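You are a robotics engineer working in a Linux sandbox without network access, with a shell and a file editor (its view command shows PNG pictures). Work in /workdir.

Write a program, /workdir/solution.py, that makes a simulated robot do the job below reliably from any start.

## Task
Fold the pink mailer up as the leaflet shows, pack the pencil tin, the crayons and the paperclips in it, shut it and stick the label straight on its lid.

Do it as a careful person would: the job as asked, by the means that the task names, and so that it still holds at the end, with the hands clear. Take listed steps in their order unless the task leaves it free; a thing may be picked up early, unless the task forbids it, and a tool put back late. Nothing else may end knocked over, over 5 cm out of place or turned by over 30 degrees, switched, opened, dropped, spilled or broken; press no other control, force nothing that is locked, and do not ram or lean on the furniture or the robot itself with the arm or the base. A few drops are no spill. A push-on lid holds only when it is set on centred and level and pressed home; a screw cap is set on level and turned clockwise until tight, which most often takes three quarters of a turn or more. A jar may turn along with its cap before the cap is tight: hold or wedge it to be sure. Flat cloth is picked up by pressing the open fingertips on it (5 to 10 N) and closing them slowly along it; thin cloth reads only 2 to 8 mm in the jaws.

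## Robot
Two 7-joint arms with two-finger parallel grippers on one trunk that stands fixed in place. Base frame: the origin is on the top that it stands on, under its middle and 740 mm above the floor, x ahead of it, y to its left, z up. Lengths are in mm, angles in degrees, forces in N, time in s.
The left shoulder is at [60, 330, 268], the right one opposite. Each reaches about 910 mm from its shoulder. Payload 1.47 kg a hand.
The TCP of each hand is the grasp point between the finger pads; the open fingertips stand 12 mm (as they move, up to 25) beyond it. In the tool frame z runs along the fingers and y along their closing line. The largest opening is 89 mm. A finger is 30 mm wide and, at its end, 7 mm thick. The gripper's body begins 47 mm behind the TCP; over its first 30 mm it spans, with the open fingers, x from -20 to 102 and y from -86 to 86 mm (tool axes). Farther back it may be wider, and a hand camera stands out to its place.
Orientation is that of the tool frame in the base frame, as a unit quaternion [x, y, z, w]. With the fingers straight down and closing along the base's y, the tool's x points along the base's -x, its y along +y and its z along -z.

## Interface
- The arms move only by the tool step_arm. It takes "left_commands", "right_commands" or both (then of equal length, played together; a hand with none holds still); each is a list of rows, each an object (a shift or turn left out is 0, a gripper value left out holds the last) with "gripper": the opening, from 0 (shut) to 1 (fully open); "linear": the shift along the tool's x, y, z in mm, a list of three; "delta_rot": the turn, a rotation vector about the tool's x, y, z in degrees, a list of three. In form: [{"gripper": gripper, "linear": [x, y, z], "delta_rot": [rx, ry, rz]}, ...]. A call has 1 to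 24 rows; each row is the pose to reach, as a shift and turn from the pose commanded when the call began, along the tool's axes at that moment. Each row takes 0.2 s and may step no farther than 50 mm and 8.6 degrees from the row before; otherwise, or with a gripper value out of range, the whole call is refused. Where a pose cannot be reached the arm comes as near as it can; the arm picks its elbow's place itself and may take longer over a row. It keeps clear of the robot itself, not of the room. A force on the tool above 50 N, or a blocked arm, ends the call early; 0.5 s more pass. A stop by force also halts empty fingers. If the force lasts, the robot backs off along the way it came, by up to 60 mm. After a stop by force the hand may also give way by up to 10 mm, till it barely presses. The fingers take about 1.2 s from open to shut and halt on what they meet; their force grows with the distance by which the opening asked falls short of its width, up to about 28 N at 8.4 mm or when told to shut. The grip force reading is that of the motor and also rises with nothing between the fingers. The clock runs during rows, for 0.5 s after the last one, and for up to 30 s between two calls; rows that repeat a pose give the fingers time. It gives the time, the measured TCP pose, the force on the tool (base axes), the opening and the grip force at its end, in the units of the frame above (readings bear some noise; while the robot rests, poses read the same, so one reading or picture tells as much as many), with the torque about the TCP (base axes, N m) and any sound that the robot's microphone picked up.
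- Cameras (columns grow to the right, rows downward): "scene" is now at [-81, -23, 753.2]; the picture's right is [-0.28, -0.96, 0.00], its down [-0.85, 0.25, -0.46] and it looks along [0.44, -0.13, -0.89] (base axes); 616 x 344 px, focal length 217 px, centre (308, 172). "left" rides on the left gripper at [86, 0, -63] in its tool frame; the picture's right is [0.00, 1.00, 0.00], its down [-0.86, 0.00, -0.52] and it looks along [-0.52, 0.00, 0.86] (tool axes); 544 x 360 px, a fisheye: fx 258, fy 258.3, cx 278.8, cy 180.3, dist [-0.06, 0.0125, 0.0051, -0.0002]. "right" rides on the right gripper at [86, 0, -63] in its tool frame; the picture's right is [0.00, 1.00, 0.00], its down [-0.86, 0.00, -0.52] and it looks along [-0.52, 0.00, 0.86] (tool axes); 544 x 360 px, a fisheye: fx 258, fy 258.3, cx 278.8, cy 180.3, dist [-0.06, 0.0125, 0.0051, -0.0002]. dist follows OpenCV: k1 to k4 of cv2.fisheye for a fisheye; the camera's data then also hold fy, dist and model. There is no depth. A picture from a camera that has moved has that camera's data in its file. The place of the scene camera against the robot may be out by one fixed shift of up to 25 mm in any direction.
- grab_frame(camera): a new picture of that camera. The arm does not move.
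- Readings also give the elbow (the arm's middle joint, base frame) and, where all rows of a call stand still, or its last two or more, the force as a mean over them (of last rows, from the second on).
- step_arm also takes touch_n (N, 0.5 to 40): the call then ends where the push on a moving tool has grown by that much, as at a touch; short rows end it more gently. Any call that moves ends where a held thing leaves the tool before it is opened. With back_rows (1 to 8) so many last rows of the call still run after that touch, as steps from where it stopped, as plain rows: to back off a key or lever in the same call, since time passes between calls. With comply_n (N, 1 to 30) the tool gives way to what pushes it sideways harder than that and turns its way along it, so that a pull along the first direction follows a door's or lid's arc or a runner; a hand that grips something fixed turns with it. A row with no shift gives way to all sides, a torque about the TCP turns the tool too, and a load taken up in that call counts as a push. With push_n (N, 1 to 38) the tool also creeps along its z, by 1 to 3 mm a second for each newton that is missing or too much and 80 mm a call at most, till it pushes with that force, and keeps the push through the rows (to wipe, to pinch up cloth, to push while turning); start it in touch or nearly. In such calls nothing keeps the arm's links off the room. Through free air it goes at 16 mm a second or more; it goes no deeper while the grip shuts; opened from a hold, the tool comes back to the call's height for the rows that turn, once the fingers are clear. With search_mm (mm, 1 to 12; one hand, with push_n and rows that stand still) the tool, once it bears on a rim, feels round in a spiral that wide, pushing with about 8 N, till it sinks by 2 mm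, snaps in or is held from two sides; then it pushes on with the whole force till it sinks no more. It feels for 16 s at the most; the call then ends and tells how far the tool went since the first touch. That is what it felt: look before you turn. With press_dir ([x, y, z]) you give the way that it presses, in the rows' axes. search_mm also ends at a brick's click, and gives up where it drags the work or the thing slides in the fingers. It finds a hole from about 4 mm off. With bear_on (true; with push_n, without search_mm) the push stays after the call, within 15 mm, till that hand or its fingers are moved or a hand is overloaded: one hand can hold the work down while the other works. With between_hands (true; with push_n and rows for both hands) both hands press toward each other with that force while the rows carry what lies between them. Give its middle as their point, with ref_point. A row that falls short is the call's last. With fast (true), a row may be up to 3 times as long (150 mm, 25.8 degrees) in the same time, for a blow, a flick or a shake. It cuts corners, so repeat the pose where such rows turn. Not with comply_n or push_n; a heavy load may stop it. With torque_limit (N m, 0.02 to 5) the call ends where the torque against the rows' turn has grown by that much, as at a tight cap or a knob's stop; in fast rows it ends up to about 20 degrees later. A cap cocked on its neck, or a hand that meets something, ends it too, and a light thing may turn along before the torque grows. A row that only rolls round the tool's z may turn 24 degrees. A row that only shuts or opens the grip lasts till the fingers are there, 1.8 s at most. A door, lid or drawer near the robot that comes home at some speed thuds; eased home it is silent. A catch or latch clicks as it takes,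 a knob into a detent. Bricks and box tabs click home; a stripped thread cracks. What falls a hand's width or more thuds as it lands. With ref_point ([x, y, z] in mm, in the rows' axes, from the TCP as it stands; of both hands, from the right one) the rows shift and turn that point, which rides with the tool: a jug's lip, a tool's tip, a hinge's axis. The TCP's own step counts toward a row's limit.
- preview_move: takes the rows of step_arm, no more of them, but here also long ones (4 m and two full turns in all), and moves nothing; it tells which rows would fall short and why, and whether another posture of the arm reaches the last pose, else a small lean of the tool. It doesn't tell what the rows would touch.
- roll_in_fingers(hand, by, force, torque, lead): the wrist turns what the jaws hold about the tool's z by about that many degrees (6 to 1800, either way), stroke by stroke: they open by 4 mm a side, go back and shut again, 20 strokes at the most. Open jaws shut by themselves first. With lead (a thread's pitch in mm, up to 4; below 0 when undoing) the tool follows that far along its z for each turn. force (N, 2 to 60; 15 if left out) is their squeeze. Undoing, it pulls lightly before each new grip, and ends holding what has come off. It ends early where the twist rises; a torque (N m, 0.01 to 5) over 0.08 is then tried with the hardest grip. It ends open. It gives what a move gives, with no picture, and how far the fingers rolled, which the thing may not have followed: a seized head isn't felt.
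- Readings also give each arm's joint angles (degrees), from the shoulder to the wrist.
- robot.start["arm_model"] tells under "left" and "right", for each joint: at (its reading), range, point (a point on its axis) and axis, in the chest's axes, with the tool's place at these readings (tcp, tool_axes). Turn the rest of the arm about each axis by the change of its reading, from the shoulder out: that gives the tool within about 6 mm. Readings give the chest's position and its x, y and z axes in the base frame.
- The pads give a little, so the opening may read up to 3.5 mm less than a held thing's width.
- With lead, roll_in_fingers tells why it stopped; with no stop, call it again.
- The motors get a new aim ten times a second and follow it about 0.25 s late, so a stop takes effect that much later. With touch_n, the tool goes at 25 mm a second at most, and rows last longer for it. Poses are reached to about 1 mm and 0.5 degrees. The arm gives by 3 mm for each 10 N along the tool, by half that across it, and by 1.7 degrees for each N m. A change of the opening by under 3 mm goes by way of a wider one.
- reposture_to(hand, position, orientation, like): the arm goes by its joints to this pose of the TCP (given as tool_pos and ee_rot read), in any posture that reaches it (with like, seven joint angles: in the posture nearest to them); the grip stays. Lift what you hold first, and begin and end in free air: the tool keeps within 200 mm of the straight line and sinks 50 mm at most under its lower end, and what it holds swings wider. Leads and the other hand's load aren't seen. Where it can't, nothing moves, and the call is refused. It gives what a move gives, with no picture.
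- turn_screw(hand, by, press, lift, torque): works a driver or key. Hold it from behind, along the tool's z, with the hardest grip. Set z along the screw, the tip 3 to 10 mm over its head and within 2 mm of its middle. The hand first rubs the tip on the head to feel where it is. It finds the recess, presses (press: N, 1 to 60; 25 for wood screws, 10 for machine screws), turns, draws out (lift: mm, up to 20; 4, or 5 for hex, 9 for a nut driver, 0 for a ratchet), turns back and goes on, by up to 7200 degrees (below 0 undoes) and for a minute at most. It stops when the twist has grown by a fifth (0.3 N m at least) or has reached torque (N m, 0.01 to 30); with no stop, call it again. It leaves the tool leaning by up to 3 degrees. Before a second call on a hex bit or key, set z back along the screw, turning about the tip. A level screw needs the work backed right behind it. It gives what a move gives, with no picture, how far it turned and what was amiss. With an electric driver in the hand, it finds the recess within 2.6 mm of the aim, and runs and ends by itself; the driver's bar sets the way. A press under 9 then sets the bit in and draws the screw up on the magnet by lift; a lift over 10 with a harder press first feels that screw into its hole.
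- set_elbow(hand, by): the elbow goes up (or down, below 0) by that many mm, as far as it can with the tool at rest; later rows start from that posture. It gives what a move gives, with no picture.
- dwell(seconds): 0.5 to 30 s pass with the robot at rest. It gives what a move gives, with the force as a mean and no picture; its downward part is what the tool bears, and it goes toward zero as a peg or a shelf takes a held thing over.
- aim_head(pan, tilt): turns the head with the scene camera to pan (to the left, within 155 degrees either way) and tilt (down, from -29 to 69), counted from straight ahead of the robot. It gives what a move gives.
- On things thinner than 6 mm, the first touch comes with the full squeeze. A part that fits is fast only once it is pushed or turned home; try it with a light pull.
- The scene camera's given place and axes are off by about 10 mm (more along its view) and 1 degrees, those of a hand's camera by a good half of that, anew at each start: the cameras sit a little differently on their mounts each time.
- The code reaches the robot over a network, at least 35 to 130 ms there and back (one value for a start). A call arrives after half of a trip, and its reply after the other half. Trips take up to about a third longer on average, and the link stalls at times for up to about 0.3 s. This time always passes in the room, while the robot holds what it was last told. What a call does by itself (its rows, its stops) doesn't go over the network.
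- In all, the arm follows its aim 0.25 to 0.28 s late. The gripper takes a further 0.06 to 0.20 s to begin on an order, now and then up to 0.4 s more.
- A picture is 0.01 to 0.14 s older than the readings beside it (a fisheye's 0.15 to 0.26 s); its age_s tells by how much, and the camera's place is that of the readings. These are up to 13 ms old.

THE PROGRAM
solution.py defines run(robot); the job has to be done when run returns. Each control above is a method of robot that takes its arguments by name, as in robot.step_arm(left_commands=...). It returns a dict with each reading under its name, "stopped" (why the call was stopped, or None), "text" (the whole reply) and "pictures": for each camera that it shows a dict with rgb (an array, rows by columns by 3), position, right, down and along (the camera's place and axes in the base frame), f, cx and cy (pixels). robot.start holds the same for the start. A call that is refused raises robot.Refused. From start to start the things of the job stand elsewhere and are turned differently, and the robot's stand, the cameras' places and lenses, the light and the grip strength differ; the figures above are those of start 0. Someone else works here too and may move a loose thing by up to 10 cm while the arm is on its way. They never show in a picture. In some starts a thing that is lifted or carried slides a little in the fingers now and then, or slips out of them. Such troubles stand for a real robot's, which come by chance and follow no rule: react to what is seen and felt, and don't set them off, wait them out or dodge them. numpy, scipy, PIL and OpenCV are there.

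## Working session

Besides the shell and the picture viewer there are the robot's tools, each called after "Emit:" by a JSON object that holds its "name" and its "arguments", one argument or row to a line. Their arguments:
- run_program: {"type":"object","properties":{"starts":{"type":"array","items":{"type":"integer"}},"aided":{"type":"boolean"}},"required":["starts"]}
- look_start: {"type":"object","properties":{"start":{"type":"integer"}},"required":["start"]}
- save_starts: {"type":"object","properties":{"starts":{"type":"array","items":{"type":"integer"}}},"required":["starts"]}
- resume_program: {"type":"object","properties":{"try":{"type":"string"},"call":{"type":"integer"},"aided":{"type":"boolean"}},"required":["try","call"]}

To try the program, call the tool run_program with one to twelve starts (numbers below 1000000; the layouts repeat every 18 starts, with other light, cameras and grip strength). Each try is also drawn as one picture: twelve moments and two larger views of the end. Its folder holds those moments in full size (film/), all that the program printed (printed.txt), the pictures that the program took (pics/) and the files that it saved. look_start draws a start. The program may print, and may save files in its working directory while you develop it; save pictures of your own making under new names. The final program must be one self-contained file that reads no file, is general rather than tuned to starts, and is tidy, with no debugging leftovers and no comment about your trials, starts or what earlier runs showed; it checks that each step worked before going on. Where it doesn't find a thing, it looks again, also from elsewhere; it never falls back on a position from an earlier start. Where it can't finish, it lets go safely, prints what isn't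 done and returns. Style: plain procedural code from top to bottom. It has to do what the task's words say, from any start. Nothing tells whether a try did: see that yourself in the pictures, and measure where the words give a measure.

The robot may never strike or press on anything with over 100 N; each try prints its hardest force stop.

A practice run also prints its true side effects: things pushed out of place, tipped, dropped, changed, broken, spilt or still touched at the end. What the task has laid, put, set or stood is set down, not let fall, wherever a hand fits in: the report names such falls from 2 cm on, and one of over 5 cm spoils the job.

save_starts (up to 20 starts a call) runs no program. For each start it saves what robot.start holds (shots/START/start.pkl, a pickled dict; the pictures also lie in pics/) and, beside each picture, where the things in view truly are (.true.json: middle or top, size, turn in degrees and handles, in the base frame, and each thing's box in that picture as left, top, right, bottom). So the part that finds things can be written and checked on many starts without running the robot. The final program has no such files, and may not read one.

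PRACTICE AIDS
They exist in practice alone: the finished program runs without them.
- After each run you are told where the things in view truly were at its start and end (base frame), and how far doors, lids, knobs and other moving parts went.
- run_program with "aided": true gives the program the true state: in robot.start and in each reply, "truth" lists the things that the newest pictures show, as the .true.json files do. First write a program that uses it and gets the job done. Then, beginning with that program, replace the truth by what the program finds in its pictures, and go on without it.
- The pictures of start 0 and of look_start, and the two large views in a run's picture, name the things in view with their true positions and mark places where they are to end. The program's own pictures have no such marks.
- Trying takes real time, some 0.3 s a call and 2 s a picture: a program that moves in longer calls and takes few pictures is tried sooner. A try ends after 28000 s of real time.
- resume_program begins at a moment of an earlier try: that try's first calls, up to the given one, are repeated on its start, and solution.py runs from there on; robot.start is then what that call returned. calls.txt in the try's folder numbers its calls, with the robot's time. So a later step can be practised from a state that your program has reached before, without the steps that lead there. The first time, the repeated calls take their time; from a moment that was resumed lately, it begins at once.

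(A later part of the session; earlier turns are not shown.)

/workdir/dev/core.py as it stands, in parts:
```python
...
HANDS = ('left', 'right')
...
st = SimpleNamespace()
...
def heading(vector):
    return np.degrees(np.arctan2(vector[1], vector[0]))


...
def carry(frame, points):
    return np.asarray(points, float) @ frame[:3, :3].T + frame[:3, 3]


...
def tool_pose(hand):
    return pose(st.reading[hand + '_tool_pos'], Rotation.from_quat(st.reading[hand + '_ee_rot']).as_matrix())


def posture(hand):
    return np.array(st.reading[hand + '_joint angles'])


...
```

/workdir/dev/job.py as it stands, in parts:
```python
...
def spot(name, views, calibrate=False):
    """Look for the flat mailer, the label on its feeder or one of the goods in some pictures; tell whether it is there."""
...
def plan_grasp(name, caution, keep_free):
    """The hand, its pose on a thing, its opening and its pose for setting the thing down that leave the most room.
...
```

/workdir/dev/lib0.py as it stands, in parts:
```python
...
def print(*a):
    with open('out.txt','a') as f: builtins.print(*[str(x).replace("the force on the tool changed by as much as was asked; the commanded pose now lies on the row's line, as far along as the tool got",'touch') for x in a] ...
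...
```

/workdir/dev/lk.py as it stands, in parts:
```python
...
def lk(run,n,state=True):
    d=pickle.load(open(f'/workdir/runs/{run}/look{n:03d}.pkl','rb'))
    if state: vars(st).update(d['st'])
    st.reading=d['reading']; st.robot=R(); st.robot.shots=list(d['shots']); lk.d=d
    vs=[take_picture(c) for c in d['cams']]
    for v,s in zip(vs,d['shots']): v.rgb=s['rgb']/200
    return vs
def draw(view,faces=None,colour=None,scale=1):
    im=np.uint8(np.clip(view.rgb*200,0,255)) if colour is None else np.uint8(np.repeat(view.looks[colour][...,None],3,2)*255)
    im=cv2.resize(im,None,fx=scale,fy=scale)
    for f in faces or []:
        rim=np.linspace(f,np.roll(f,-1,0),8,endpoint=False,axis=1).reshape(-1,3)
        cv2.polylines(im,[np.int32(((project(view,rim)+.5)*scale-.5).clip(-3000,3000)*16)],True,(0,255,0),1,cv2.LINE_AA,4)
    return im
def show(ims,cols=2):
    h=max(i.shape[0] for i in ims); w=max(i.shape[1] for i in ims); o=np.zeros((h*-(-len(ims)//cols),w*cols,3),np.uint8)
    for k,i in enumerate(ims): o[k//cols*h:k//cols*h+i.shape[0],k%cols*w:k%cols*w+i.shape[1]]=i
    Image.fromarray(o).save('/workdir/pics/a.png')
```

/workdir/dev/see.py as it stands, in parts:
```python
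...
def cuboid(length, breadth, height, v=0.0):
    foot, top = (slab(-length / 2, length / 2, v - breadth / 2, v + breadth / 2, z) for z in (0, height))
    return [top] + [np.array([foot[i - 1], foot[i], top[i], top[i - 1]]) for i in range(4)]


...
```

```bash
cd /workdir && mkdir -p /tmp/w && cd /tmp/w && cat > /tmp/t.py <<'EOF'
import sys; sys.path.insert(0,'/workdir/dev')
from lk import *
S.D=lambda t:print(t)
v=lk('079_start67',355)
print(lk.d['truth']['pencil tin'])
S.spot('pencil tin',v); p=st.places['pencil tin']; print(p.round(2), st.mailer[:3,3].round(), heading(st.mailer[:,0]))
for h in HANDS: print(h, tool_pose(h)[:3,3].round(), posture(h))
print({k:b[0][:3,3].round() for k,b in st.blocks.items()})
st.tried=[]
r=S.plan_grasp('pencil tin',1.5,None)
show([draw(v[0],[carry(p,f) for f in cuboid(125,50,16)])],1)
EOF
python /tmp/t.py
```

```text
{'name': 'pencil tin', 'centre': [94.0, -303.0, 8.0], 'size': [125.0, 50.0, 16.0], 'yaw': 175.0, 'tilt': 0, 'foot_top_z': [0.0, 16.0], 't': 649.6}
spot penci ok q0.49
[[-1.0000e+00 -3.0000e-02  0.0000e+00  9.3330e+01]
 [ 3.0000e-02 -1.0000e+00  0.0000e+00 -3.0568e+02]
 [ 0.0000e+00  0.0000e+00  1.0000e+00  0.0000e+00]
 [ 0.0000e+00  0.0000e+00  0.0000e+00  1.0000e+00]] [355. 119.   0.] 93.80609590429228
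left [ 220. -239.  129.] [62.6 40.5  3.7 76.8 21.9 78.3 52.7]
right [  60. -730.  510.] [-84.5  -4.3  -5.   73.7  -0.4 110.7   0.3]
{'label': array([ 32., 550.,  38.]), 'crayons': array([351., 165.,   8.]), 'paperclips': array([355.,  69.,   8.]), 'pencil tin': array([  93., -306.,    8.])}
plan_grasp penci right lean40 66 s-71 ASIDE394,-173
```

View /workdir/pics/a.png

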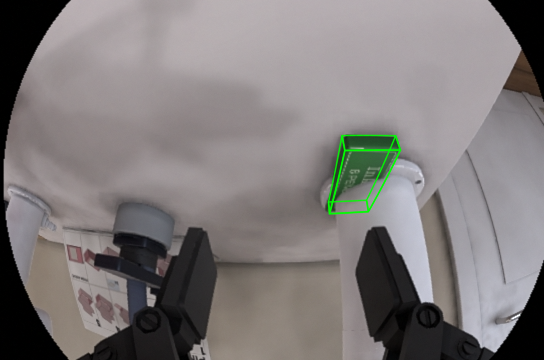

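```bash
cd /workdir && ./b core see job && cp solution.py dev/sol_080.py && cat dev/lint.py && wc solution.py && awk 'length>135' solution.py | wc -l && python -c "import solution" && grep -n "open(\|pickle\|truth\|print(" solution.py
```

```text
05:42:01
import symtable,builtins
src=open('/workdir/solution.py').read(); top=symtable.symtable(src,'s','exec')
G={s.get_name() for s in top.get_symbols() if s.is_assigned() or s.is_imported()}|set(dir(builtins))|{'resumed'}
def walk(t):
    for s in t.get_symbols():
        if s.is_global() and s.is_referenced() and s.get_name() not in G: print('UNDEFINED',s.get_name(),'in',t.get_name())
    for c in t.get_children(): walk(c)
walk(top)
 2035 12298 93729 solution.py
2
2030:            print(f'Stopped: {trouble}. Not done: {", ".join(words for _, words in steps[index:])}.')
2035:    print('The mailer is folded, packed, shut and labelled.')
```

Emit:
{"name": "run_program", "arguments": {
  "starts": [120,121,122,123,124,125,126,127,128,129,130,131]
}}

```text
start 120: the program ran to its end; ended at 937 s after 510 calls; force stops 0; side effects: none; picture: runs/080_start120/film.png
truly, at the start (base frame, mm): pink mailer middle [243.0, 150.0, 2.0], turned 61.0 degrees; pencil tin middle [34.0, -206.0, 8.0], turned 162.0 degrees; pink mailer inside top [239.0, 152.0, 3.0], turned 61.0 degrees; crayons middle [194.0, -182.0, 9.0], turned 3.0 degrees; paperclips middle [346.0, -170.0, 8.0], turned 34.0 degrees; label middle [126.0, 480.0, 75.0], turned 76.0 degrees; pink mailer right inner wall middle [354.0, 348.0, 2.0], turned to 0.0 degrees (shut 90.0, open 0.0); pink mailer right wall top middle [334.0, 313.0, 2.0], turned to 0.0 degrees (shut 90.0, open 0.0); pink mailer front wall middle [331.0,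 100.0, 2.0], turned to 0.0 degrees (shut 90.0, open 0.0); pink mailer left front ear middle [264.0, -16.0, 2.0], turned to -0.0 degrees (shut 90.0, open 0.0); pink mailer right outer wall middle [314.0, 277.0, 2.0], turned to -0.0 degrees (shut 90.0, open 0.0); pink mailer right front ear middle [395.0, 218.0, 2.0], turned to -0.0 degrees (shut 90.0, open 0.0); pink mailer right back ear middle [221.0, 316.0, 2.0], turned to 0.0 degrees (shut 90.0, open 0.0); pink mailer left outer wall middle [171.0, 22.0, 2.0], turned to -0.0 degrees (shut 90.0, open 0.0); pink mailer left wall top middle [151.0, -13.0, 2.0], turned to 0.0 degrees (shut 90.0, open 0.0)
truly, at the end (base frame, mm): label middle [358.0, 60.0, 76.0], turned 94.0 degrees; pink mailer right wall top middle [354.0, 154.0, 77.0], turned to 85.3 degrees (shut 90.0, open 0.0); pink mailer right outer wall middle [354.0, 157.0, 39.0], turned to 89.7 degrees (shut 90.0, open 0.0); pink mailer right inner wall middle [354.0, 150.0, 40.0], turned to 94.2 degrees (shut 90.0, open 0.0); pink mailer right lid wing middle [354.0, 141.0, 46.0], turned to 99.6 degrees (shut 90.0, open 0.0); pink mailer left wall top middle [368.0, -56.0, 77.0], turned to 82.4 degrees (shut 90.0, open 0.0); pink mailer lid middle [361.0, 49.0, 74.0], turned to 91.1 degrees (shut 90.0, open 0.0); pink mailer left outer wall middle [368.0, -59.0, 39.0], turned to 89.7 degrees (shut 90.0, open 0.0); pink mailer front wall middle [425.0, 53.0, 39.0], turned to 89.2 degrees (shut 90.0, open 0.0); pink mailer tuck flap middle [422.0, 53.0, 38.0], turned to 88.6 degrees (shut 90.0, open 0.0); pink mailer left inner wall middle [368.0, -52.0, 40.0], turned to 97.0 degrees (shut 90.0, open 0.0); label feeder middle [94.0, 488.0, 38.0], turned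 76.0 degrees
truly, parts that move: pink mailer right inner wall turns from 90 (shut) to 0 (open) degrees: 0 at the start, 0 to 138.9 on the way, 94.2 at the end; pink mailer right wall top turns from 90 (shut) to 0 (open) degrees: 0 at the start, 0 to 87.6 on the way, 85.3 at the end; pink mailer front wall turns from 90 (shut) to 0 (open) degrees: 0 at the start, 0 to 138.7 on the way, 89.2 at the end; pink mailer left front ear turns from 90 (shut) to 0 (open) degrees: -0 at the start, -5.9 to 149.2 on the way, 89.6 at the end; pink mailer right outer wall turns from 90 (shut) to 0 (open) degrees: -0 at the start, -0.1 to 90.4 on the way, 89.7 at the end; pink mailer right front ear turns from 90 (shut) to 0 (open) degrees: -0 at the start, -5.9 to 151.7 on the way, 89.6 at the end; pink mailer right back ear turns from 90 (shut) to 0 (open) degrees: 0 at the start, -74 to 155.4 on the way, 89.6 at the end; pink mailer left outer wall turns from 90 (shut) to 0 (open) degrees: -0 at the start, -0.1 to 90.4 on the way, 89.7 at the end
The mailer is folded, packed, shut and labelled.

start 121: the program ran to its end; ended at 985 s after 547 calls; force stops 0; side effects: none; picture: runs/080_start121/film.png
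truly, at the start (base frame, mm): pink mailer middle [278.0, 188.0, 2.0], turned 75.0 degrees; pencil tin middle [94.0, -230.0, 8.0], turned 175.0 degrees; pink mailer inside top [274.0, 189.0, 3.0], turned 75.0 degrees; crayons middle [279.0, -212.0, 9.0], turned 172.0 degrees; paperclips middle [333.0, -125.0, 8.0], turned -100.0 degrees; pink mailer right front ear middle [409.0, 292.0, 2.0], turned to -0.0 degrees (shut 90.0, open 0.0); pink mailer left front ear middle [341.0, 33.0, 2.0], turned to -0.0 degrees (shut 90.0, open 0.0); pink mailer right inner wall middle [336.0, 407.0, 2.0], turned to 0.0 degrees (shut 90.0, open 0.0); pink mailer right wall top middle [326.0, 368.0, 2.0], turned to 0.0 degrees (shut 90.0, open 0.0); pink mailer right outer wall middle [315.0, 329.0, 2.0], turned to -0.0 degrees (shut 90.0, open 0.0); pink mailer front wall middle [376.0, 162.0, 2.0], turned to 0.0 degrees (shut 90.0, open 0.0); pink mailer left wall top middle [231.0, 7.0, 2.0], turned to 0.0 degrees (shut 90.0, open 0.0); pink mailer left outer wall middle [241.0, 47.0, 2.0], turned to -0.0 degrees (shut 90.0, open 0.0); pink mailer left inner wall middle [220.0, -32.0, 2.0], turned to 0.0 degrees (shut 90.0, open 0.0); pink mailer right back ear middle [215.0, 343.0, 2.0], turned to 0.0 degrees (shut 90.0, open 0.0); pink mailer back wall middle [180.0, 214.0, 2.0], turned to -0.0 degrees (shut 90.0, open 0.0)
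truly, at the end (base frame, mm): label middle [356.0, 62.0, 76.0], turned 94.0 degrees; pink mailer right wall top middle [350.0, 154.0, 77.0], turned to 81.1 degrees (shut 90.0, open 0.0); pink mailer right outer wall middle [349.0, 157.0, 39.0], turned to 89.7 degrees (shut 90.0, open 0.0); pink mailer right inner wall middle [350.0, 150.0, 41.0], turned to 98.3 degrees (shut 90.0, open 0.0); pink mailer right lid wing middle [349.0, 142.0, 46.0], turned to 97.8 degrees (shut 90.0, open 0.0); pink mailer left wall top middle [364.0, -56.0, 77.0], turned to 82.3 degrees (shut 90.0, open 0.0); pink mailer lid middle [357.0, 49.0, 74.0], turned to 91.1 degrees (shut 90.0, open 0.0); pink mailer left outer wall middle [364.0, -59.0, 39.0], turned to 89.7 degrees (shut 90.0, open 0.0); pink mailer front wall middle [421.0, 53.0, 39.0], turned to 89.2 degrees (shut 90.0, open 0.0); pink mailer left inner wall middle [364.0, -52.0, 40.0], turned to 97.1 degrees (shut 90.0, open 0.0); pink mailer tuck flap middle [418.0, 53.0, 38.0], turned to 88.6 degrees (shut 90.0, open 0.0)
truly, parts that move: pink mailer right front ear turns from 90 (shut) to 0 (open) degrees: -0 at the start, -6.5 to 146.5 on the way, 89.6 at the end; pink mailer left front ear turns from 90 (shut) to 0 (open) degrees: -0 at the start, -6.5 to 149.6 on the way, 89.6 at the end; pink mailer right inner wall turns from 90 (shut) to 0 (open) degrees: 0 at the start, 0 to 110.1 on the way, 98.3 at the end; pink mailer right wall top turns from 90 (shut) to 0 (open) degrees: 0 at the start, 0 to 99.4 on the way, 81.1 at the end; pink mailer right outer wall turns from 90 (shut) to 0 (open) degrees: -0 at the start, -0.1 to 93.9 on the way, 89.7 at the end; pink mailer front wall turns from 90 (shut) to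 0 (open) degrees: 0 at the start, 0 to 139.1 on the way, 89.2 at the end; pink mailer left wall top turns from 90 (shut) to 0 (open) degrees: 0 at the start, 0 to 82.3 on the way, 82.3 at the end; pink mailer left outer wall turns from 90 (shut) to 0 (open) degrees: -0 at the start, -0.1 to 90.4 on the way, 89.7 at the end
The mailer is folded, packed, shut and labelled.

start 122: the program ran to its end; ended at 896 s after 501 calls; force stops 0; side effects: none; picture: runs/080_start122/film.png
truly, at the start (base frame, mm): pink mailer middle [277.0, -150.0, 2.0], turned 108.0 degrees; pencil tin middle [93.0, -507.0, 8.0], turned 59.0 degrees; pink mailer inside top [273.0, -151.0, 3.0], turned 108.0 degrees; crayons middle [209.0, -488.0, 9.0], turned -61.0 degrees; paperclips middle [311.0, -505.0, 8.0], turned 15.0 degrees; label middle [94.0, 139.0, 75.0], turned 76.0 degrees; pink mailer front wall middle [373.0, -118.0, 2.0], turned to 0.0 degrees (shut 90.0, open 0.0); pink mailer right front ear middle [330.0, 8.0, 2.0], turned to -0.0 degrees (shut 90.0, open 0.0); pink mailer right outer wall middle [231.0, -11.0, 2.0], turned to -0.0 degrees (shut 90.0, open 0.0); pink mailer left front ear middle [414.0, -246.0, 2.0], turned to -0.0 degrees (shut 90.0, open 0.0); pink mailer right wall top middle [218.0, 27.0, 2.0], turned to 0.0 degrees (shut 90.0, open 0.0); pink mailer right inner wall middle [206.0, 66.0, 2.0], turned to 0.0 degrees (shut 90.0, open 0.0); pink mailer left outer wall middle [322.0, -289.0, 2.0], turned to -0.0 degrees (shut 90.0, open 0.0); pink mailer back wall middle [180.0, -182.0, 2.0], turned to -0.0 degrees (shut 90.0, open 0.0); pink mailer right back ear middle [140.0, -54.0, 2.0], turned to 0.0 degrees (shut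 90.0, open 0.0); pink mailer left wall top middle [335.0, -328.0, 2.0], turned to 0.0 degrees (shut 90.0, open 0.0)
truly, at the end (base frame, mm): label middle [361.0, -35.0, 76.0], turned 85.0 degrees; pink mailer left wall top middle [351.0, -154.0, 77.0], turned to 85.2 degrees (shut 90.0, open 0.0); pink mailer left outer wall middle [351.0, -157.0, 39.0], turned to 89.7 degrees (shut 90.0, open 0.0); pink mailer left inner wall middle [352.0, -150.0, 40.0], turned to 94.3 degrees (shut 90.0, open 0.0); pink mailer left lid wing middle [351.0, -141.0, 46.0], turned to 98.6 degrees (shut 90.0, open 0.0); pink mailer right wall top middle [369.0, 56.0, 77.0], turned to 87.3 degrees (shut 90.0, open 0.0); pink mailer lid middle [360.0, -49.0, 74.0], turned to 91.1 degrees (shut 90.0, open 0.0); pink mailer right outer wall middle [369.0, 59.0, 39.0], turned to 89.6 degrees (shut 90.0, open 0.0); pink mailer front wall middle [424.0, -54.0, 39.0], turned to 89.2 degrees (shut 90.0, open 0.0); pink mailer right inner wall middle [368.0, 52.0, 40.0], turned to 92.1 degrees (shut 90.0, open 0.0); pink mailer tuck flap middle [421.0, -54.0, 38.0], turned to 88.6 degrees (shut 90.0, open 0.0)
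truly, parts that move: pink mailer front wall turns from 90 (shut) to 0 (open) degrees: 0 at the start, 0 to 139 on the way, 89.2 at the end; pink mailer right front ear turns from 90 (shut) to 0 (open) degrees: -0 at the start, -6.3 to 148.2 on the way, 89.6 at the end; pink mailer right outer wall turns from 90 (shut) to 0 (open) degrees: -0 at the start, -0.1 to 90.4 on the way, 89.6 at the end; pink mailer left front ear turns from 90 (shut) to 0 (open) degrees: -0 at the start, -6.3 to 149.6 on the way, 89.6 at the end; pink mailer right wall top turns from 90 (shut) to 0 (open) degrees: 0 at the start, 0 to 87.4 on the way, 87.3 at the end; pink mailer right inner wall turns from 90 (shut) to 0 (open) degrees: 0 at the start, 0 to 109.3 on the way, 92.1 at the end; pink mailer left outer wall turns from 90 (shut) to 0 (open) degrees: -0 at the start, -0.1 to 90.4 on the way, 89.7 at the end; pink mailer back wall turns from 90 (shut) to 0 (open) degrees: -0 at the start, -0 to 160.5 on the way, 91 at the end
The mailer is folded, packed, shut and labelled.

start 123: the program ran to its end; ended at 1387 s after 758 calls; force stops 0; side effects: none; picture: runs/080_start123/film.png
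truly, at the start (base frame, mm): pink mailer middle [113.0, -151.0, 2.0], turned -93.0 degrees; pencil tin middle [323.0, 153.0, 8.0], turned 153.0 degrees; pink mailer inside top [117.0, -151.0, 3.0], turned -93.0 degrees; crayons middle [169.0, 237.0, 9.0], turned -62.0 degrees; paperclips middle [69.0, 216.0, 8.0], turned 121.0 degrees; label middle [289.0, -464.0, 75.0], turned -87.0 degrees; leaflet middle [549.0, -125.0, 133.0], turned -91.0 degrees; label feeder middle [322.0, -463.0, 38.0], turned -87.0 degrees; pink mailer right lid wing middle [307.0, -287.0, 2.0], turned to 0.0 degrees (shut 90.0, open 0.0); pink mailer left lid wing middle [321.0, -37.0, 2.0], turned to 0.0 degrees (shut 90.0, open 0.0); pink mailer tuck flap middle [410.0, -167.0, 2.0], turned to -0.0 degrees (shut 90.0, open 0.0); pink mailer lid middle [314.0, -162.0, 2.0], turned to -0.0 degrees (shut 90.0, open 0.0); pink mailer left back ear middle [221.0, -23.0, 2.0], turned to 0.0 degrees (shut 90.0, open 0.0); pink mailer right back ear middle [206.0, -290.0, 2.0], turned to 0.0 degrees (shut 90.0, open 0.0); pink mailer back wall middle [215.0, -156.0, 2.0], turned to -0.0 degrees (shut 90.0, open 0.0); pink mailer left inner wall middle [126.0, 76.0, 2.0], turned to 0.0 degrees (shut 90.0, open 0.0)
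truly, at the end (base frame, mm): pink mailer middle [324.0, 49.0, 2.0], turned 95.0 degrees; label middle [327.0, 62.0, 76.0], turned -85.0 degrees; label feeder middle [322.0, -463.0, 38.0], turned -87.0 degrees; pink mailer right wall top middle [315.0, 154.0, 77.0], turned to 85.3 degrees (shut 90.0, open 0.0); pink mailer right outer wall middle [314.0, 157.0, 39.0], turned to 89.7 degrees (shut 90.0, open 0.0); pink mailer right lid wing middle [315.0, 143.0, 46.0], turned to 96.7 degrees (shut 90.0, open 0.0); pink mailer right inner wall middle [315.0, 150.0, 40.0], turned to 94.1 degrees (shut 90.0, open 0.0); leaflet middle [550.0, -125.0, 133.0], turned -91.0 degrees; pink mailer left wall top middle [333.0, -56.0, 77.0], turned to 82.1 degrees (shut 90.0, open 0.0); pink mailer lid middle [323.0, 49.0, 74.0], turned to 91.1 degrees (shut 90.0, open 0.0); pink mailer front wall middle [388.0, 55.0, 39.0], turned to 89.2 degrees (shut 90.0, open 0.0); pink mailer tuck flap middle [385.0, 55.0, 38.0], turned to 88.6 degrees (shut 90.0, open 0.0); pink mailer left outer wall middle [333.0, -59.0, 39.0], turned to 89.7 degrees (shut 90.0, open 0.0); pink mailer left inner wall middle [332.0, -52.0, 40.0], turned to 97.3 degrees (shut 90.0, open 0.0)
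truly, parts that move: pink mailer right lid wing turns from 90 (shut) to 0 (open) degrees: 0 at the start, 0 to 167.8 on the way, 96.7 at the end; pink mailer left lid wing turns from 90 (shut) to 0 (open) degrees: 0 at the start, 0 to 169.7 on the way, 98.2 at the end; pink mailer tuck flap turns from 90 (shut) to 0 (open) degrees: -0 at the start, -0.7 to 128.1 on the way, 88.6 at the end; pink mailer lid turns from 90 (shut) to 0 (open) degrees: -0 at the start, -13.5 to 91.1 on the way, 91.1 at the end; pink mailer left back ear turns from 90 (shut) to 0 (open) degrees: 0 at the start, -73.9 to 160.5 on the way, 89.6 at the end; pink mailer right back ear turns from 90 (shut) to 0 (open) degrees: 0 at the start, -73.9 to 154.9 on the way, 89.6 at the end; pink mailer back wall turns from 90 (shut) to 0 (open) degrees: -0 at the start, -0 to 160.9 on the way, 91 at the end; pink mailer left inner wall turns from 90 (shut) to 0 (open) degrees: 0 at the start, 0 to 108.9 on the way, 97.3 at the end
The mailer is folded, packed, shut and labelled.

start 124: the program ran to its end; ended at 1037 s after 561 calls; force stops 0; side effects: none; picture: runs/080_start124/film.png
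truly, at the start (base frame, mm): pink mailer middle [246.0, -178.0, 2.0], turned 75.0 degrees; pencil tin middle [188.0, -563.0, 8.0], turned 171.0 degrees; pink mailer inside top [242.0, -177.0, 3.0], turned 75.0 degrees; crayons middle [101.0, -664.0, 9.0], turned 150.0 degrees; paperclips middle [313.0, -427.0, 8.0], turned -11.0 degrees; label middle [23.0, 141.0, 75.0], turned 54.0 degrees; pink mailer right front ear middle [378.0, -75.0, 2.0], turned to -0.0 degrees (shut 90.0, open 0.0); pink mailer right inner wall middle [306.0, 41.0, 2.0], turned to 0.0 degrees (shut 90.0, open 0.0); pink mailer right wall top middle [295.0, 2.0, 2.0], turned to 0.0 degrees (shut 90.0, open 0.0); pink mailer right outer wall middle [284.0, -37.0, 2.0], turned to -0.0 degrees (shut 90.0, open 0.0); pink mailer front wall middle [344.0, -205.0, 2.0], turned to 0.0 degrees (shut 90.0, open 0.0); pink mailer right back ear middle [184.0, -23.0, 2.0], turned to 0.0 degrees (shut 90.0, open 0.0)
truly, at the end (base frame, mm): label middle [316.0, -36.0, 76.0], turned 85.0 degrees; pink mailer left wall top middle [306.0, -155.0, 77.0], turned to 84.5 degrees (shut 90.0, open 0.0); pink mailer left outer wall middle [305.0, -158.0, 39.0], turned to 89.7 degrees (shut 90.0, open 0.0); pink mailer left inner wall middle [306.0, -151.0, 40.0], turned to 94.9 degrees (shut 90.0, open 0.0); pink mailer left lid wing middle [306.0, -142.0, 46.0], turned to 100.0 degrees (shut 90.0, open 0.0); pink mailer right wall top middle [324.0, 55.0, 77.0], turned to 90.3 degrees (shut 90.0, open 0.0); pink mailer lid middle [314.0, -50.0, 74.0], turned to 91.1 degrees (shut 90.0, open 0.0); pink mailer front wall middle [379.0, -56.0, 39.0], turned to 89.2 degrees (shut 90.0, open 0.0); pink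 mailer right outer wall middle [324.0, 58.0, 39.0], turned to 89.6 degrees (shut 90.0, open 0.0); pink mailer right inner wall middle [323.0, 51.0, 40.0], turned to 89.1 degrees (shut 90.0, open 0.0)
truly, parts that move: pink mailer right front ear turns from 90 (shut) to 0 (open) degrees: -0 at the start, -5.8 to 145.8 on the way, 89.6 at the end; pink mailer right inner wall turns from 90 (shut) to 0 (open) degrees: 0 at the start, 0 to 110 on the way, 89.1 at the end; pink mailer right wall top turns from 90 (shut) to 0 (open) degrees: 0 at the start, 0 to 98.6 on the way, 90.3 at the end; pink mailer right outer wall turns from 90 (shut) to 0 (open) degrees: -0 at the start, -0.2 to 90.4 on the way, 89.6 at the end; pink mailer front wall turns from 90 (shut) to 0 (open) degrees: 0 at the start, 0 to 138.7 on the way, 89.2 at the end; pink mailer right back ear turns from 90 (shut) to 0 (open) degrees: 0 at the start, -72.9 to 161.7 on the way, 89.6 at the end; pink mailer left front ear turns from 90 (shut) to 0 (open) degrees: -0 at the start, -5.8 to 150.9 on the way, 89.6 at the end; pink mailer left outer wall turns from 90 (shut) to 0 (open) degrees: -0 at the start, -0.1 to 90.4 on the way, 89.7 at the end
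The mailer is folded, packed, shut and labelled.

start 125: the program ran to its end; ended at 933 s after 503 calls; force stops 0; side effects: none; picture: runs/080_start125/film.png
truly, at the start (base frame, mm): pink mailer middle [282.0, 176.0, 2.0], turned 97.0 degrees; pencil tin middle [300.0, -136.0, 8.0], turned -1.0 degrees; pink mailer inside top [278.0, 175.0, 3.0], turned 97.0 degrees; crayons middle [2.0, -213.0, 9.0], turned 77.0 degrees; paperclips middle [222.0, -237.0, 8.0], turned -174.0 degrees; label middle [163.0, 598.0, 75.0], turned 79.0 degrees; pink mailer left inner wall middle [309.0, -50.0, 2.0], turned to 0.0 degrees (shut 90.0, open 0.0); pink mailer left wall top middle [304.0, -10.0, 2.0], turned to 0.0 degrees (shut 90.0, open 0.0); pink mailer left front ear middle [397.0, 55.0, 2.0], turned to -0.0 degrees (shut 90.0, open 0.0); pink mailer left outer wall middle [299.0, 31.0, 2.0], turned to -0.0 degrees (shut 90.0, open 0.0); pink mailer right front ear middle [366.0, 321.0, 2.0], turned to -0.0 degrees (shut 90.0, open 0.0); pink mailer left back ear middle [198.0, 31.0, 2.0], turned to 0.0 degrees (shut 90.0, open 0.0); pink mailer right wall top middle [260.0, 361.0, 2.0], turned to 0.0 degrees (shut 90.0, open 0.0); pink mailer right outer wall middle [265.0, 321.0, 2.0], turned to -0.0 degrees (shut 90.0, open 0.0); pink mailer right inner wall middle [255.0, 401.0, 2.0], turned to 0.0 degrees (shut 90.0, open 0.0); pink mailer front wall middle [383.0, 188.0, 2.0], turned to 0.0 degrees (shut 90.0, open 0.0)
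truly, at the end (base frame, mm): label middle [355.0, 63.0, 76.0], turned 94.0 degrees; pink mailer right wall top middle [349.0, 158.0, 77.0], turned to 86.2 degrees (shut 90.0, open 0.0); pink mailer right outer wall middle [349.0, 161.0, 39.0], turned to 89.7 degrees (shut 90.0, open 0.0); pink mailer right inner wall middle [350.0, 154.0, 40.0], turned to 93.3 degrees (shut 90.0, open 0.0); pink mailer right lid wing middle [349.0, 145.0, 46.0], turned to 100.5 degrees (shut 90.0, open 0.0); pink mailer left wall top middle [364.0, -52.0, 77.0], turned to 82.4 degrees (shut 90.0, open 0.0); pink mailer lid middle [357.0, 53.0, 74.0], turned to 91.1 degrees (shut 90.0, open 0.0); pink mailer front wall middle [421.0, 58.0, 39.0], turned to 89.2 degrees (shut 90.0, open 0.0); pink mailer tuck flap middle [418.0, 57.0, 38.0], turned to 88.6 degrees (shut 90.0, open 0.0); pink mailer left outer wall middle [365.0, -55.0, 39.0], turned to 89.7 degrees (shut 90.0, open 0.0); pink mailer left inner wall middle [364.0, -48.0, 40.0], turned to 97.1 degrees (shut 90.0, open 0.0); pink mailer back wall middle [294.0, 49.0, 39.0], turned to 91.0 degrees (shut 90.0, open 0.0)
truly, parts that move: pink mailer left inner wall turns from 90 (shut) to 0 (open) degrees: 0 at the start, 0 to 109 on the way, 97.1 at the end; pink mailer left wall top turns from 90 (shut) to 0 (open) degrees: 0 at the start, 0 to 99.4 on the way, 82.4 at the end; pink mailer left front ear turns from 90 (shut) to 0 (open) degrees: -0 at the start, -5.8 to 145.5 on the way, 89.6 at the end; pink mailer left outer wall turns from 90 (shut) to 0 (open) degrees: -0 at the start, -0.1 to 90.4 on the way, 89.7 at the end; pink mailer right front ear turns from 90 (shut) to 0 (open) degrees: -0 at the start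, -5.8 to 150.7 on the way, 89.6 at the end; pink mailer left back ear turns from 90 (shut) to 0 (open) degrees: 0 at the start, -72.2 to 158.6 on the way, 89.6 at the end; pink mailer right wall top turns from 90 (shut) to 0 (open) degrees: 0 at the start, 0 to 89 on the way, 86.2 at the end; pink mailer right outer wall turns from 90 (shut) to 0 (open) degrees: -0 at the start, -0.1 to 90.4 on the way, 89.7 at the end
The mailer is folded, packed, shut and labelled.

start 126: the program ran to its end; ended at 954 s after 528 calls; force stops 0; side effects: none; picture: runs/080_start126/film.png
truly, at the start (base frame, mm): pink mailer middle [274.0, -97.0, 2.0], turned 91.0 degrees; pencil tin middle [30.0, -553.0, 8.0], turned -59.0 degrees; pink mailer inside top [270.0, -97.0, 3.0], turned 91.0 degrees; crayons middle [338.0, -481.0, 9.0], turned -88.0 degrees; paperclips middle [188.0, -430.0, 8.0], turned 61.0 degrees; label middle [266.0, 286.0, 75.0], turned 62.0 degrees; pink mailer right front ear middle [371.0, 39.0, 2.0], turned to -0.0 degrees (shut 90.0, open 0.0); pink mailer front wall middle [376.0, -94.0, 2.0], turned to 0.0 degrees (shut 90.0, open 0.0); pink mailer right outer wall middle [271.0, 49.0, 2.0], turned to -0.0 degrees (shut 90.0, open 0.0); pink mailer right wall top middle [270.0, 90.0, 2.0], turned to 0.0 degrees (shut 90.0, open 0.0); pink mailer left front ear middle [378.0, -228.0, 2.0], turned to -0.0 degrees (shut 90.0, open 0.0); pink mailer right inner wall middle [269.0, 130.0, 2.0], turned to 0.0 degrees (shut 90.0, open 0.0); pink mailer left outer wall middle [278.0, -243.0, 2.0], turned to -0.0 degrees (shut 90.0, open 0.0); pink mailer right back ear middle [171.0, 34.0, 2.0], turned to 0.0 degrees (shut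 90.0, open 0.0); pink mailer back wall middle [173.0, -100.0, 2.0], turned to -0.0 degrees (shut 90.0, open 0.0); pink mailer left wall top middle [279.0, -284.0, 2.0], turned to 0.0 degrees (shut 90.0, open 0.0)
truly, at the end (base frame, mm): label middle [356.0, -34.0, 76.0], turned 86.0 degrees; pink mailer left wall top middle [348.0, -153.0, 77.0], turned to 82.4 degrees (shut 90.0, open 0.0); label feeder middle [237.0, 301.0, 38.0], turned 62.0 degrees; pink mailer left outer wall middle [348.0, -157.0, 39.0], turned to 89.7 degrees (shut 90.0, open 0.0); pink mailer left inner wall middle [349.0, -150.0, 40.0], turned to 97.0 degrees (shut 90.0, open 0.0); pink mailer right wall top middle [362.0, 57.0, 77.0], turned to 82.2 degrees (shut 90.0, open 0.0); pink mailer lid middle [355.0, -48.0, 74.0], turned to 91.1 degrees (shut 90.0, open 0.0); pink mailer right outer wall middle [362.0, 60.0, 39.0], turned to 89.7 degrees (shut 90.0, open 0.0); pink mailer right inner wall middle [362.0, 53.0, 40.0], turned to 97.2 degrees (shut 90.0, open 0.0); pink mailer front wall middle [420.0, -53.0, 39.0], turned to 89.2 degrees (shut 90.0, open 0.0); pink mailer tuck flap middle [417.0, -52.0, 38.0], turned to 88.6 degrees (shut 90.0, open 0.0)
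truly, parts that move: pink mailer right front ear turns from 90 (shut) to 0 (open) degrees: -0 at the start, -5.5 to 146.3 on the way, 89.6 at the end; pink mailer front wall turns from 90 (shut) to 0 (open) degrees: 0 at the start, 0 to 138.5 on the way, 89.2 at the end; pink mailer right outer wall turns from 90 (shut) to 0 (open) degrees: -0 at the start, -0.1 to 90.4 on the way, 89.7 at the end; pink mailer right wall top turns from 90 (shut) to 0 (open) degrees: 0 at the start, 0 to 99.4 on the way, 82.2 at the end; pink mailer left front ear turns from 90 (shut) to 0 (open) degrees: -0 at the start, -5.5 to 149 on the way, 89.6 at the end; pink mailer right inner wall turns from 90 (shut) to 0 (open) degrees: 0 at the start, 0 to 108.7 on the way, 97.2 at the end; pink mailer left outer wall turns from 90 (shut) to 0 (open) degrees: -0 at the start, -0.2 to 93.1 on the way, 89.7 at the end; pink mailer right back ear turns from 90 (shut) to 0 (open) degrees: 0 at the start, -72.6 to 158.2 on the way, 89.6 at the end
The mailer is folded, packed, shut and labelled.

start 127: the program ran to its end; ended at 959 s after 522 calls; force stops 0; side effects: none; picture: runs/080_start127/film.png
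truly, at the start (base frame, mm): pink mailer middle [244.0, -110.0, 2.0], turned 92.0 degrees; pencil tin middle [253.0, -567.0, 8.0], turned 101.0 degrees; pink mailer inside top [240.0, -110.0, 3.0], turned 92.0 degrees; crayons middle [196.0, -428.0, 9.0], turned -13.0 degrees; paperclips middle [354.0, -405.0, 8.0], turned -129.0 degrees; label middle [89.0, 185.0, 75.0], turned 112.0 degrees; pink mailer right front ear middle [341.0, 27.0, 2.0], turned to -0.0 degrees (shut 90.0, open 0.0); pink mailer front wall middle [346.0, -107.0, 2.0], turned to 0.0 degrees (shut 90.0, open 0.0); pink mailer right outer wall middle [240.0, 36.0, 2.0], turned to -0.0 degrees (shut 90.0, open 0.0); pink mailer right wall top middle [239.0, 77.0, 2.0], turned to 0.0 degrees (shut 90.0, open 0.0); pink mailer left front ear middle [349.0, -241.0, 2.0], turned to -0.0 degrees (shut 90.0, open 0.0); pink mailer right inner wall middle [238.0, 117.0, 2.0], turned to 0.0 degrees (shut 90.0, open 0.0); pink mailer right back ear middle [140.0, 21.0, 2.0], turned to 0.0 degrees (shut 90.0, open 0.0); pink mailer left outer wall middle [249.0, -256.0, 2.0], turned to -0.0 degrees (shut 90.0, open 0.0)
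truly, at the end (base frame, mm): label middle [363.0, -34.0, 76.0], turned 85.0 degrees; pink mailer left wall top middle [354.0, -152.0, 77.0], turned to 86.7 degrees (shut 90.0, open 0.0); pink mailer left outer wall middle [354.0, -155.0, 39.0], turned to 89.6 degrees (shut 90.0, open 0.0); pink mailer left inner wall middle [355.0, -148.0, 40.0], turned to 92.7 degrees (shut 90.0, open 0.0); pink mailer left lid wing middle [354.0, -138.0, 46.0], turned to 100.1 degrees (shut 90.0, open 0.0); pink mailer right wall top middle [372.0, 58.0, 77.0], turned to 88.2 degrees (shut 90.0, open 0.0); pink mailer lid middle [363.0, -47.0, 74.0], turned to 91.1 degrees (shut 90.0, open 0.0); pink mailer right outer wall middle [372.0, 61.0, 39.0], turned to 89.6 degrees (shut 90.0, open 0.0); pink mailer right inner wall middle [372.0, 54.0, 40.0], turned to 91.2 degrees (shut 90.0, open 0.0); pink mailer right lid wing middle [370.0, 46.0, 46.0], turned to 97.3 degrees (shut 90.0, open 0.0); pink mailer front wall middle [427.0, -52.0, 39.0], turned to 89.2 degrees (shut 90.0, open 0.0); pink mailer tuck flap middle [424.0, -52.0, 38.0], turned to 88.6 degrees (shut 90.0, open 0.0)
truly, parts that move: pink mailer right front ear turns from 90 (shut) to 0 (open) degrees: -0 at the start, -6 to 148.6 on the way, 89.6 at the end; pink mailer front wall turns from 90 (shut) to 0 (open) degrees: 0 at the start, 0 to 138.8 on the way, 89.2 at the end; pink mailer right outer wall turns from 90 (shut) to 0 (open) degrees: -0 at the start, -0.2 to 90.3 on the way, 89.6 at the end; pink mailer right wall top turns from 90 (shut) to 0 (open) degrees: 0 at the start, 0 to 88.6 on the way, 88.2 at the end; pink mailer left front ear turns from 90 (shut) to 0 (open) degrees: -0 at the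 start, -6 to 149.3 on the way, 89.6 at the end; pink mailer right inner wall turns from 90 (shut) to 0 (open) degrees: 0 at the start, 0 to 109.6 on the way, 91.2 at the end; pink mailer right back ear turns from 90 (shut) to 0 (open) degrees: 0 at the start, -73.6 to 155.4 on the way, 89.6 at the end; pink mailer left outer wall turns from 90 (shut) to 0 (open) degrees: -0 at the start, -0.1 to 90.4 on the way, 89.6 at the end
The mailer is folded, packed, shut and labelled.

start 128: the program ran to its end; ended at 891 s after 492 calls; force stops 0; side effects: none; picture: runs/080_start128/film.png
truly, at the start (base frame, mm): pink mailer middle [222.0, -81.0, 2.0], turned 50.0 degrees; pencil tin middle [71.0, -530.0, 8.0], turned 173.0 degrees; pink mailer inside top [219.0, -78.0, 3.0], turned 50.0 degrees; crayons middle [251.0, -451.0, 9.0], turned -173.0 degrees; paperclips middle [204.0, -609.0, 8.0], turned 130.0 degrees; label middle [300.0, 310.0, 75.0], turned 116.0 degrees; pink mailer right front ear middle [384.0, -42.0, 2.0], turned to -0.0 degrees (shut 90.0, open 0.0); pink mailer front wall middle [300.0, -145.0, 2.0], turned to 0.0 degrees (shut 90.0, open 0.0); pink mailer right outer wall middle [315.0, 32.0, 2.0], turned to -0.0 degrees (shut 90.0, open 0.0); pink mailer right wall top middle [341.0, 63.0, 2.0], turned to 0.0 degrees (shut 90.0, open 0.0); pink mailer right inner wall middle [366.0, 94.0, 2.0], turned to 0.0 degrees (shut 90.0, open 0.0); pink mailer right back ear middle [230.0, 86.0, 2.0], turned to 0.0 degrees (shut 90.0, open 0.0); pink mailer left front ear middle [213.0, -248.0, 2.0], turned to -0.0 degrees (shut 90.0, open 0.0); pink mailer back wall middle [143.0, -16.0, 2.0], turned to -0.0 degrees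 (shut 90.0, open 0.0); pink mailer left outer wall middle [129.0, -193.0, 2.0], turned to -0.0 degrees (shut 90.0, open 0.0); pink mailer right lid wing middle [146.0, 144.0, 2.0], turned to 0.0 degrees (shut 90.0, open 0.0)
truly, at the end (base frame, mm): label middle [356.0, -37.0, 76.0], turned 86.0 degrees; label feeder middle [271.0, 296.0, 38.0], turned 116.0 degrees; pink mailer left wall top middle [349.0, -156.0, 77.0], turned to 81.9 degrees (shut 90.0, open 0.0); pink mailer left outer wall middle [349.0, -160.0, 39.0], turned to 89.7 degrees (shut 90.0, open 0.0); pink mailer left inner wall middle [350.0, -153.0, 41.0], turned to 97.5 degrees (shut 90.0, open 0.0); pink mailer left lid wing middle [349.0, -143.0, 46.0], turned to 100.4 degrees (shut 90.0, open 0.0); pink mailer right wall top middle [366.0, 53.0, 77.0], turned to 87.4 degrees (shut 90.0, open 0.0); pink mailer lid middle [357.0, -51.0, 74.0], turned to 91.1 degrees (shut 90.0, open 0.0); pink mailer right outer wall middle [366.0, 57.0, 39.0], turned to 89.6 degrees (shut 90.0, open 0.0); pink mailer front wall middle [422.0, -56.0, 39.0], turned to 89.2 degrees (shut 90.0, open 0.0); pink mailer tuck flap middle [419.0, -56.0, 38.0], turned to 88.6 degrees (shut 90.0, open 0.0); pink mailer right inner wall middle [365.0, 50.0, 40.0], turned to 92.0 degrees (shut 90.0, open 0.0)
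truly, parts that move: pink mailer right front ear turns from 90 (shut) to 0 (open) degrees: -0 at the start, -5.4 to 147.9 on the way, 89.6 at the end; pink mailer front wall turns from 90 (shut) to 0 (open) degrees: 0 at the start, 0 to 138.4 on the way, 89.2 at the end; pink mailer right outer wall turns from 90 (shut) to 0 (open) degrees: -0 at the start, -0.1 to 90.3 on the way, 89.6 at the end; pink mailer right wall top turns from 90 (shut) to 0 (open) degrees: 0 at the start, 0 to 87.7 on the way, 87.4 at the end; pink mailer right inner wall turns from 90 (shut) to 0 (open) degrees: 0 at the start, 0 to 109.6 on the way, 92 at the end; pink mailer right back ear turns from 90 (shut) to 0 (open) degrees: 0 at the start, -73.4 to 156 on the way, 89.6 at the end; pink mailer left front ear turns from 90 (shut) to 0 (open) degrees: -0 at the start, -5.4 to 147.1 on the way, 89.6 at the end; pink mailer back wall turns from 90 (shut) to 0 (open) degrees: -0 at the start, -0 to 160.7 on the way, 91 at the end
The mailer is folded, packed, shut and labelled.

start 129: the program ran to its end; ended at 1007 s after 534 calls; force stops 0; side effects: none; picture: runs/080_start129/film.png
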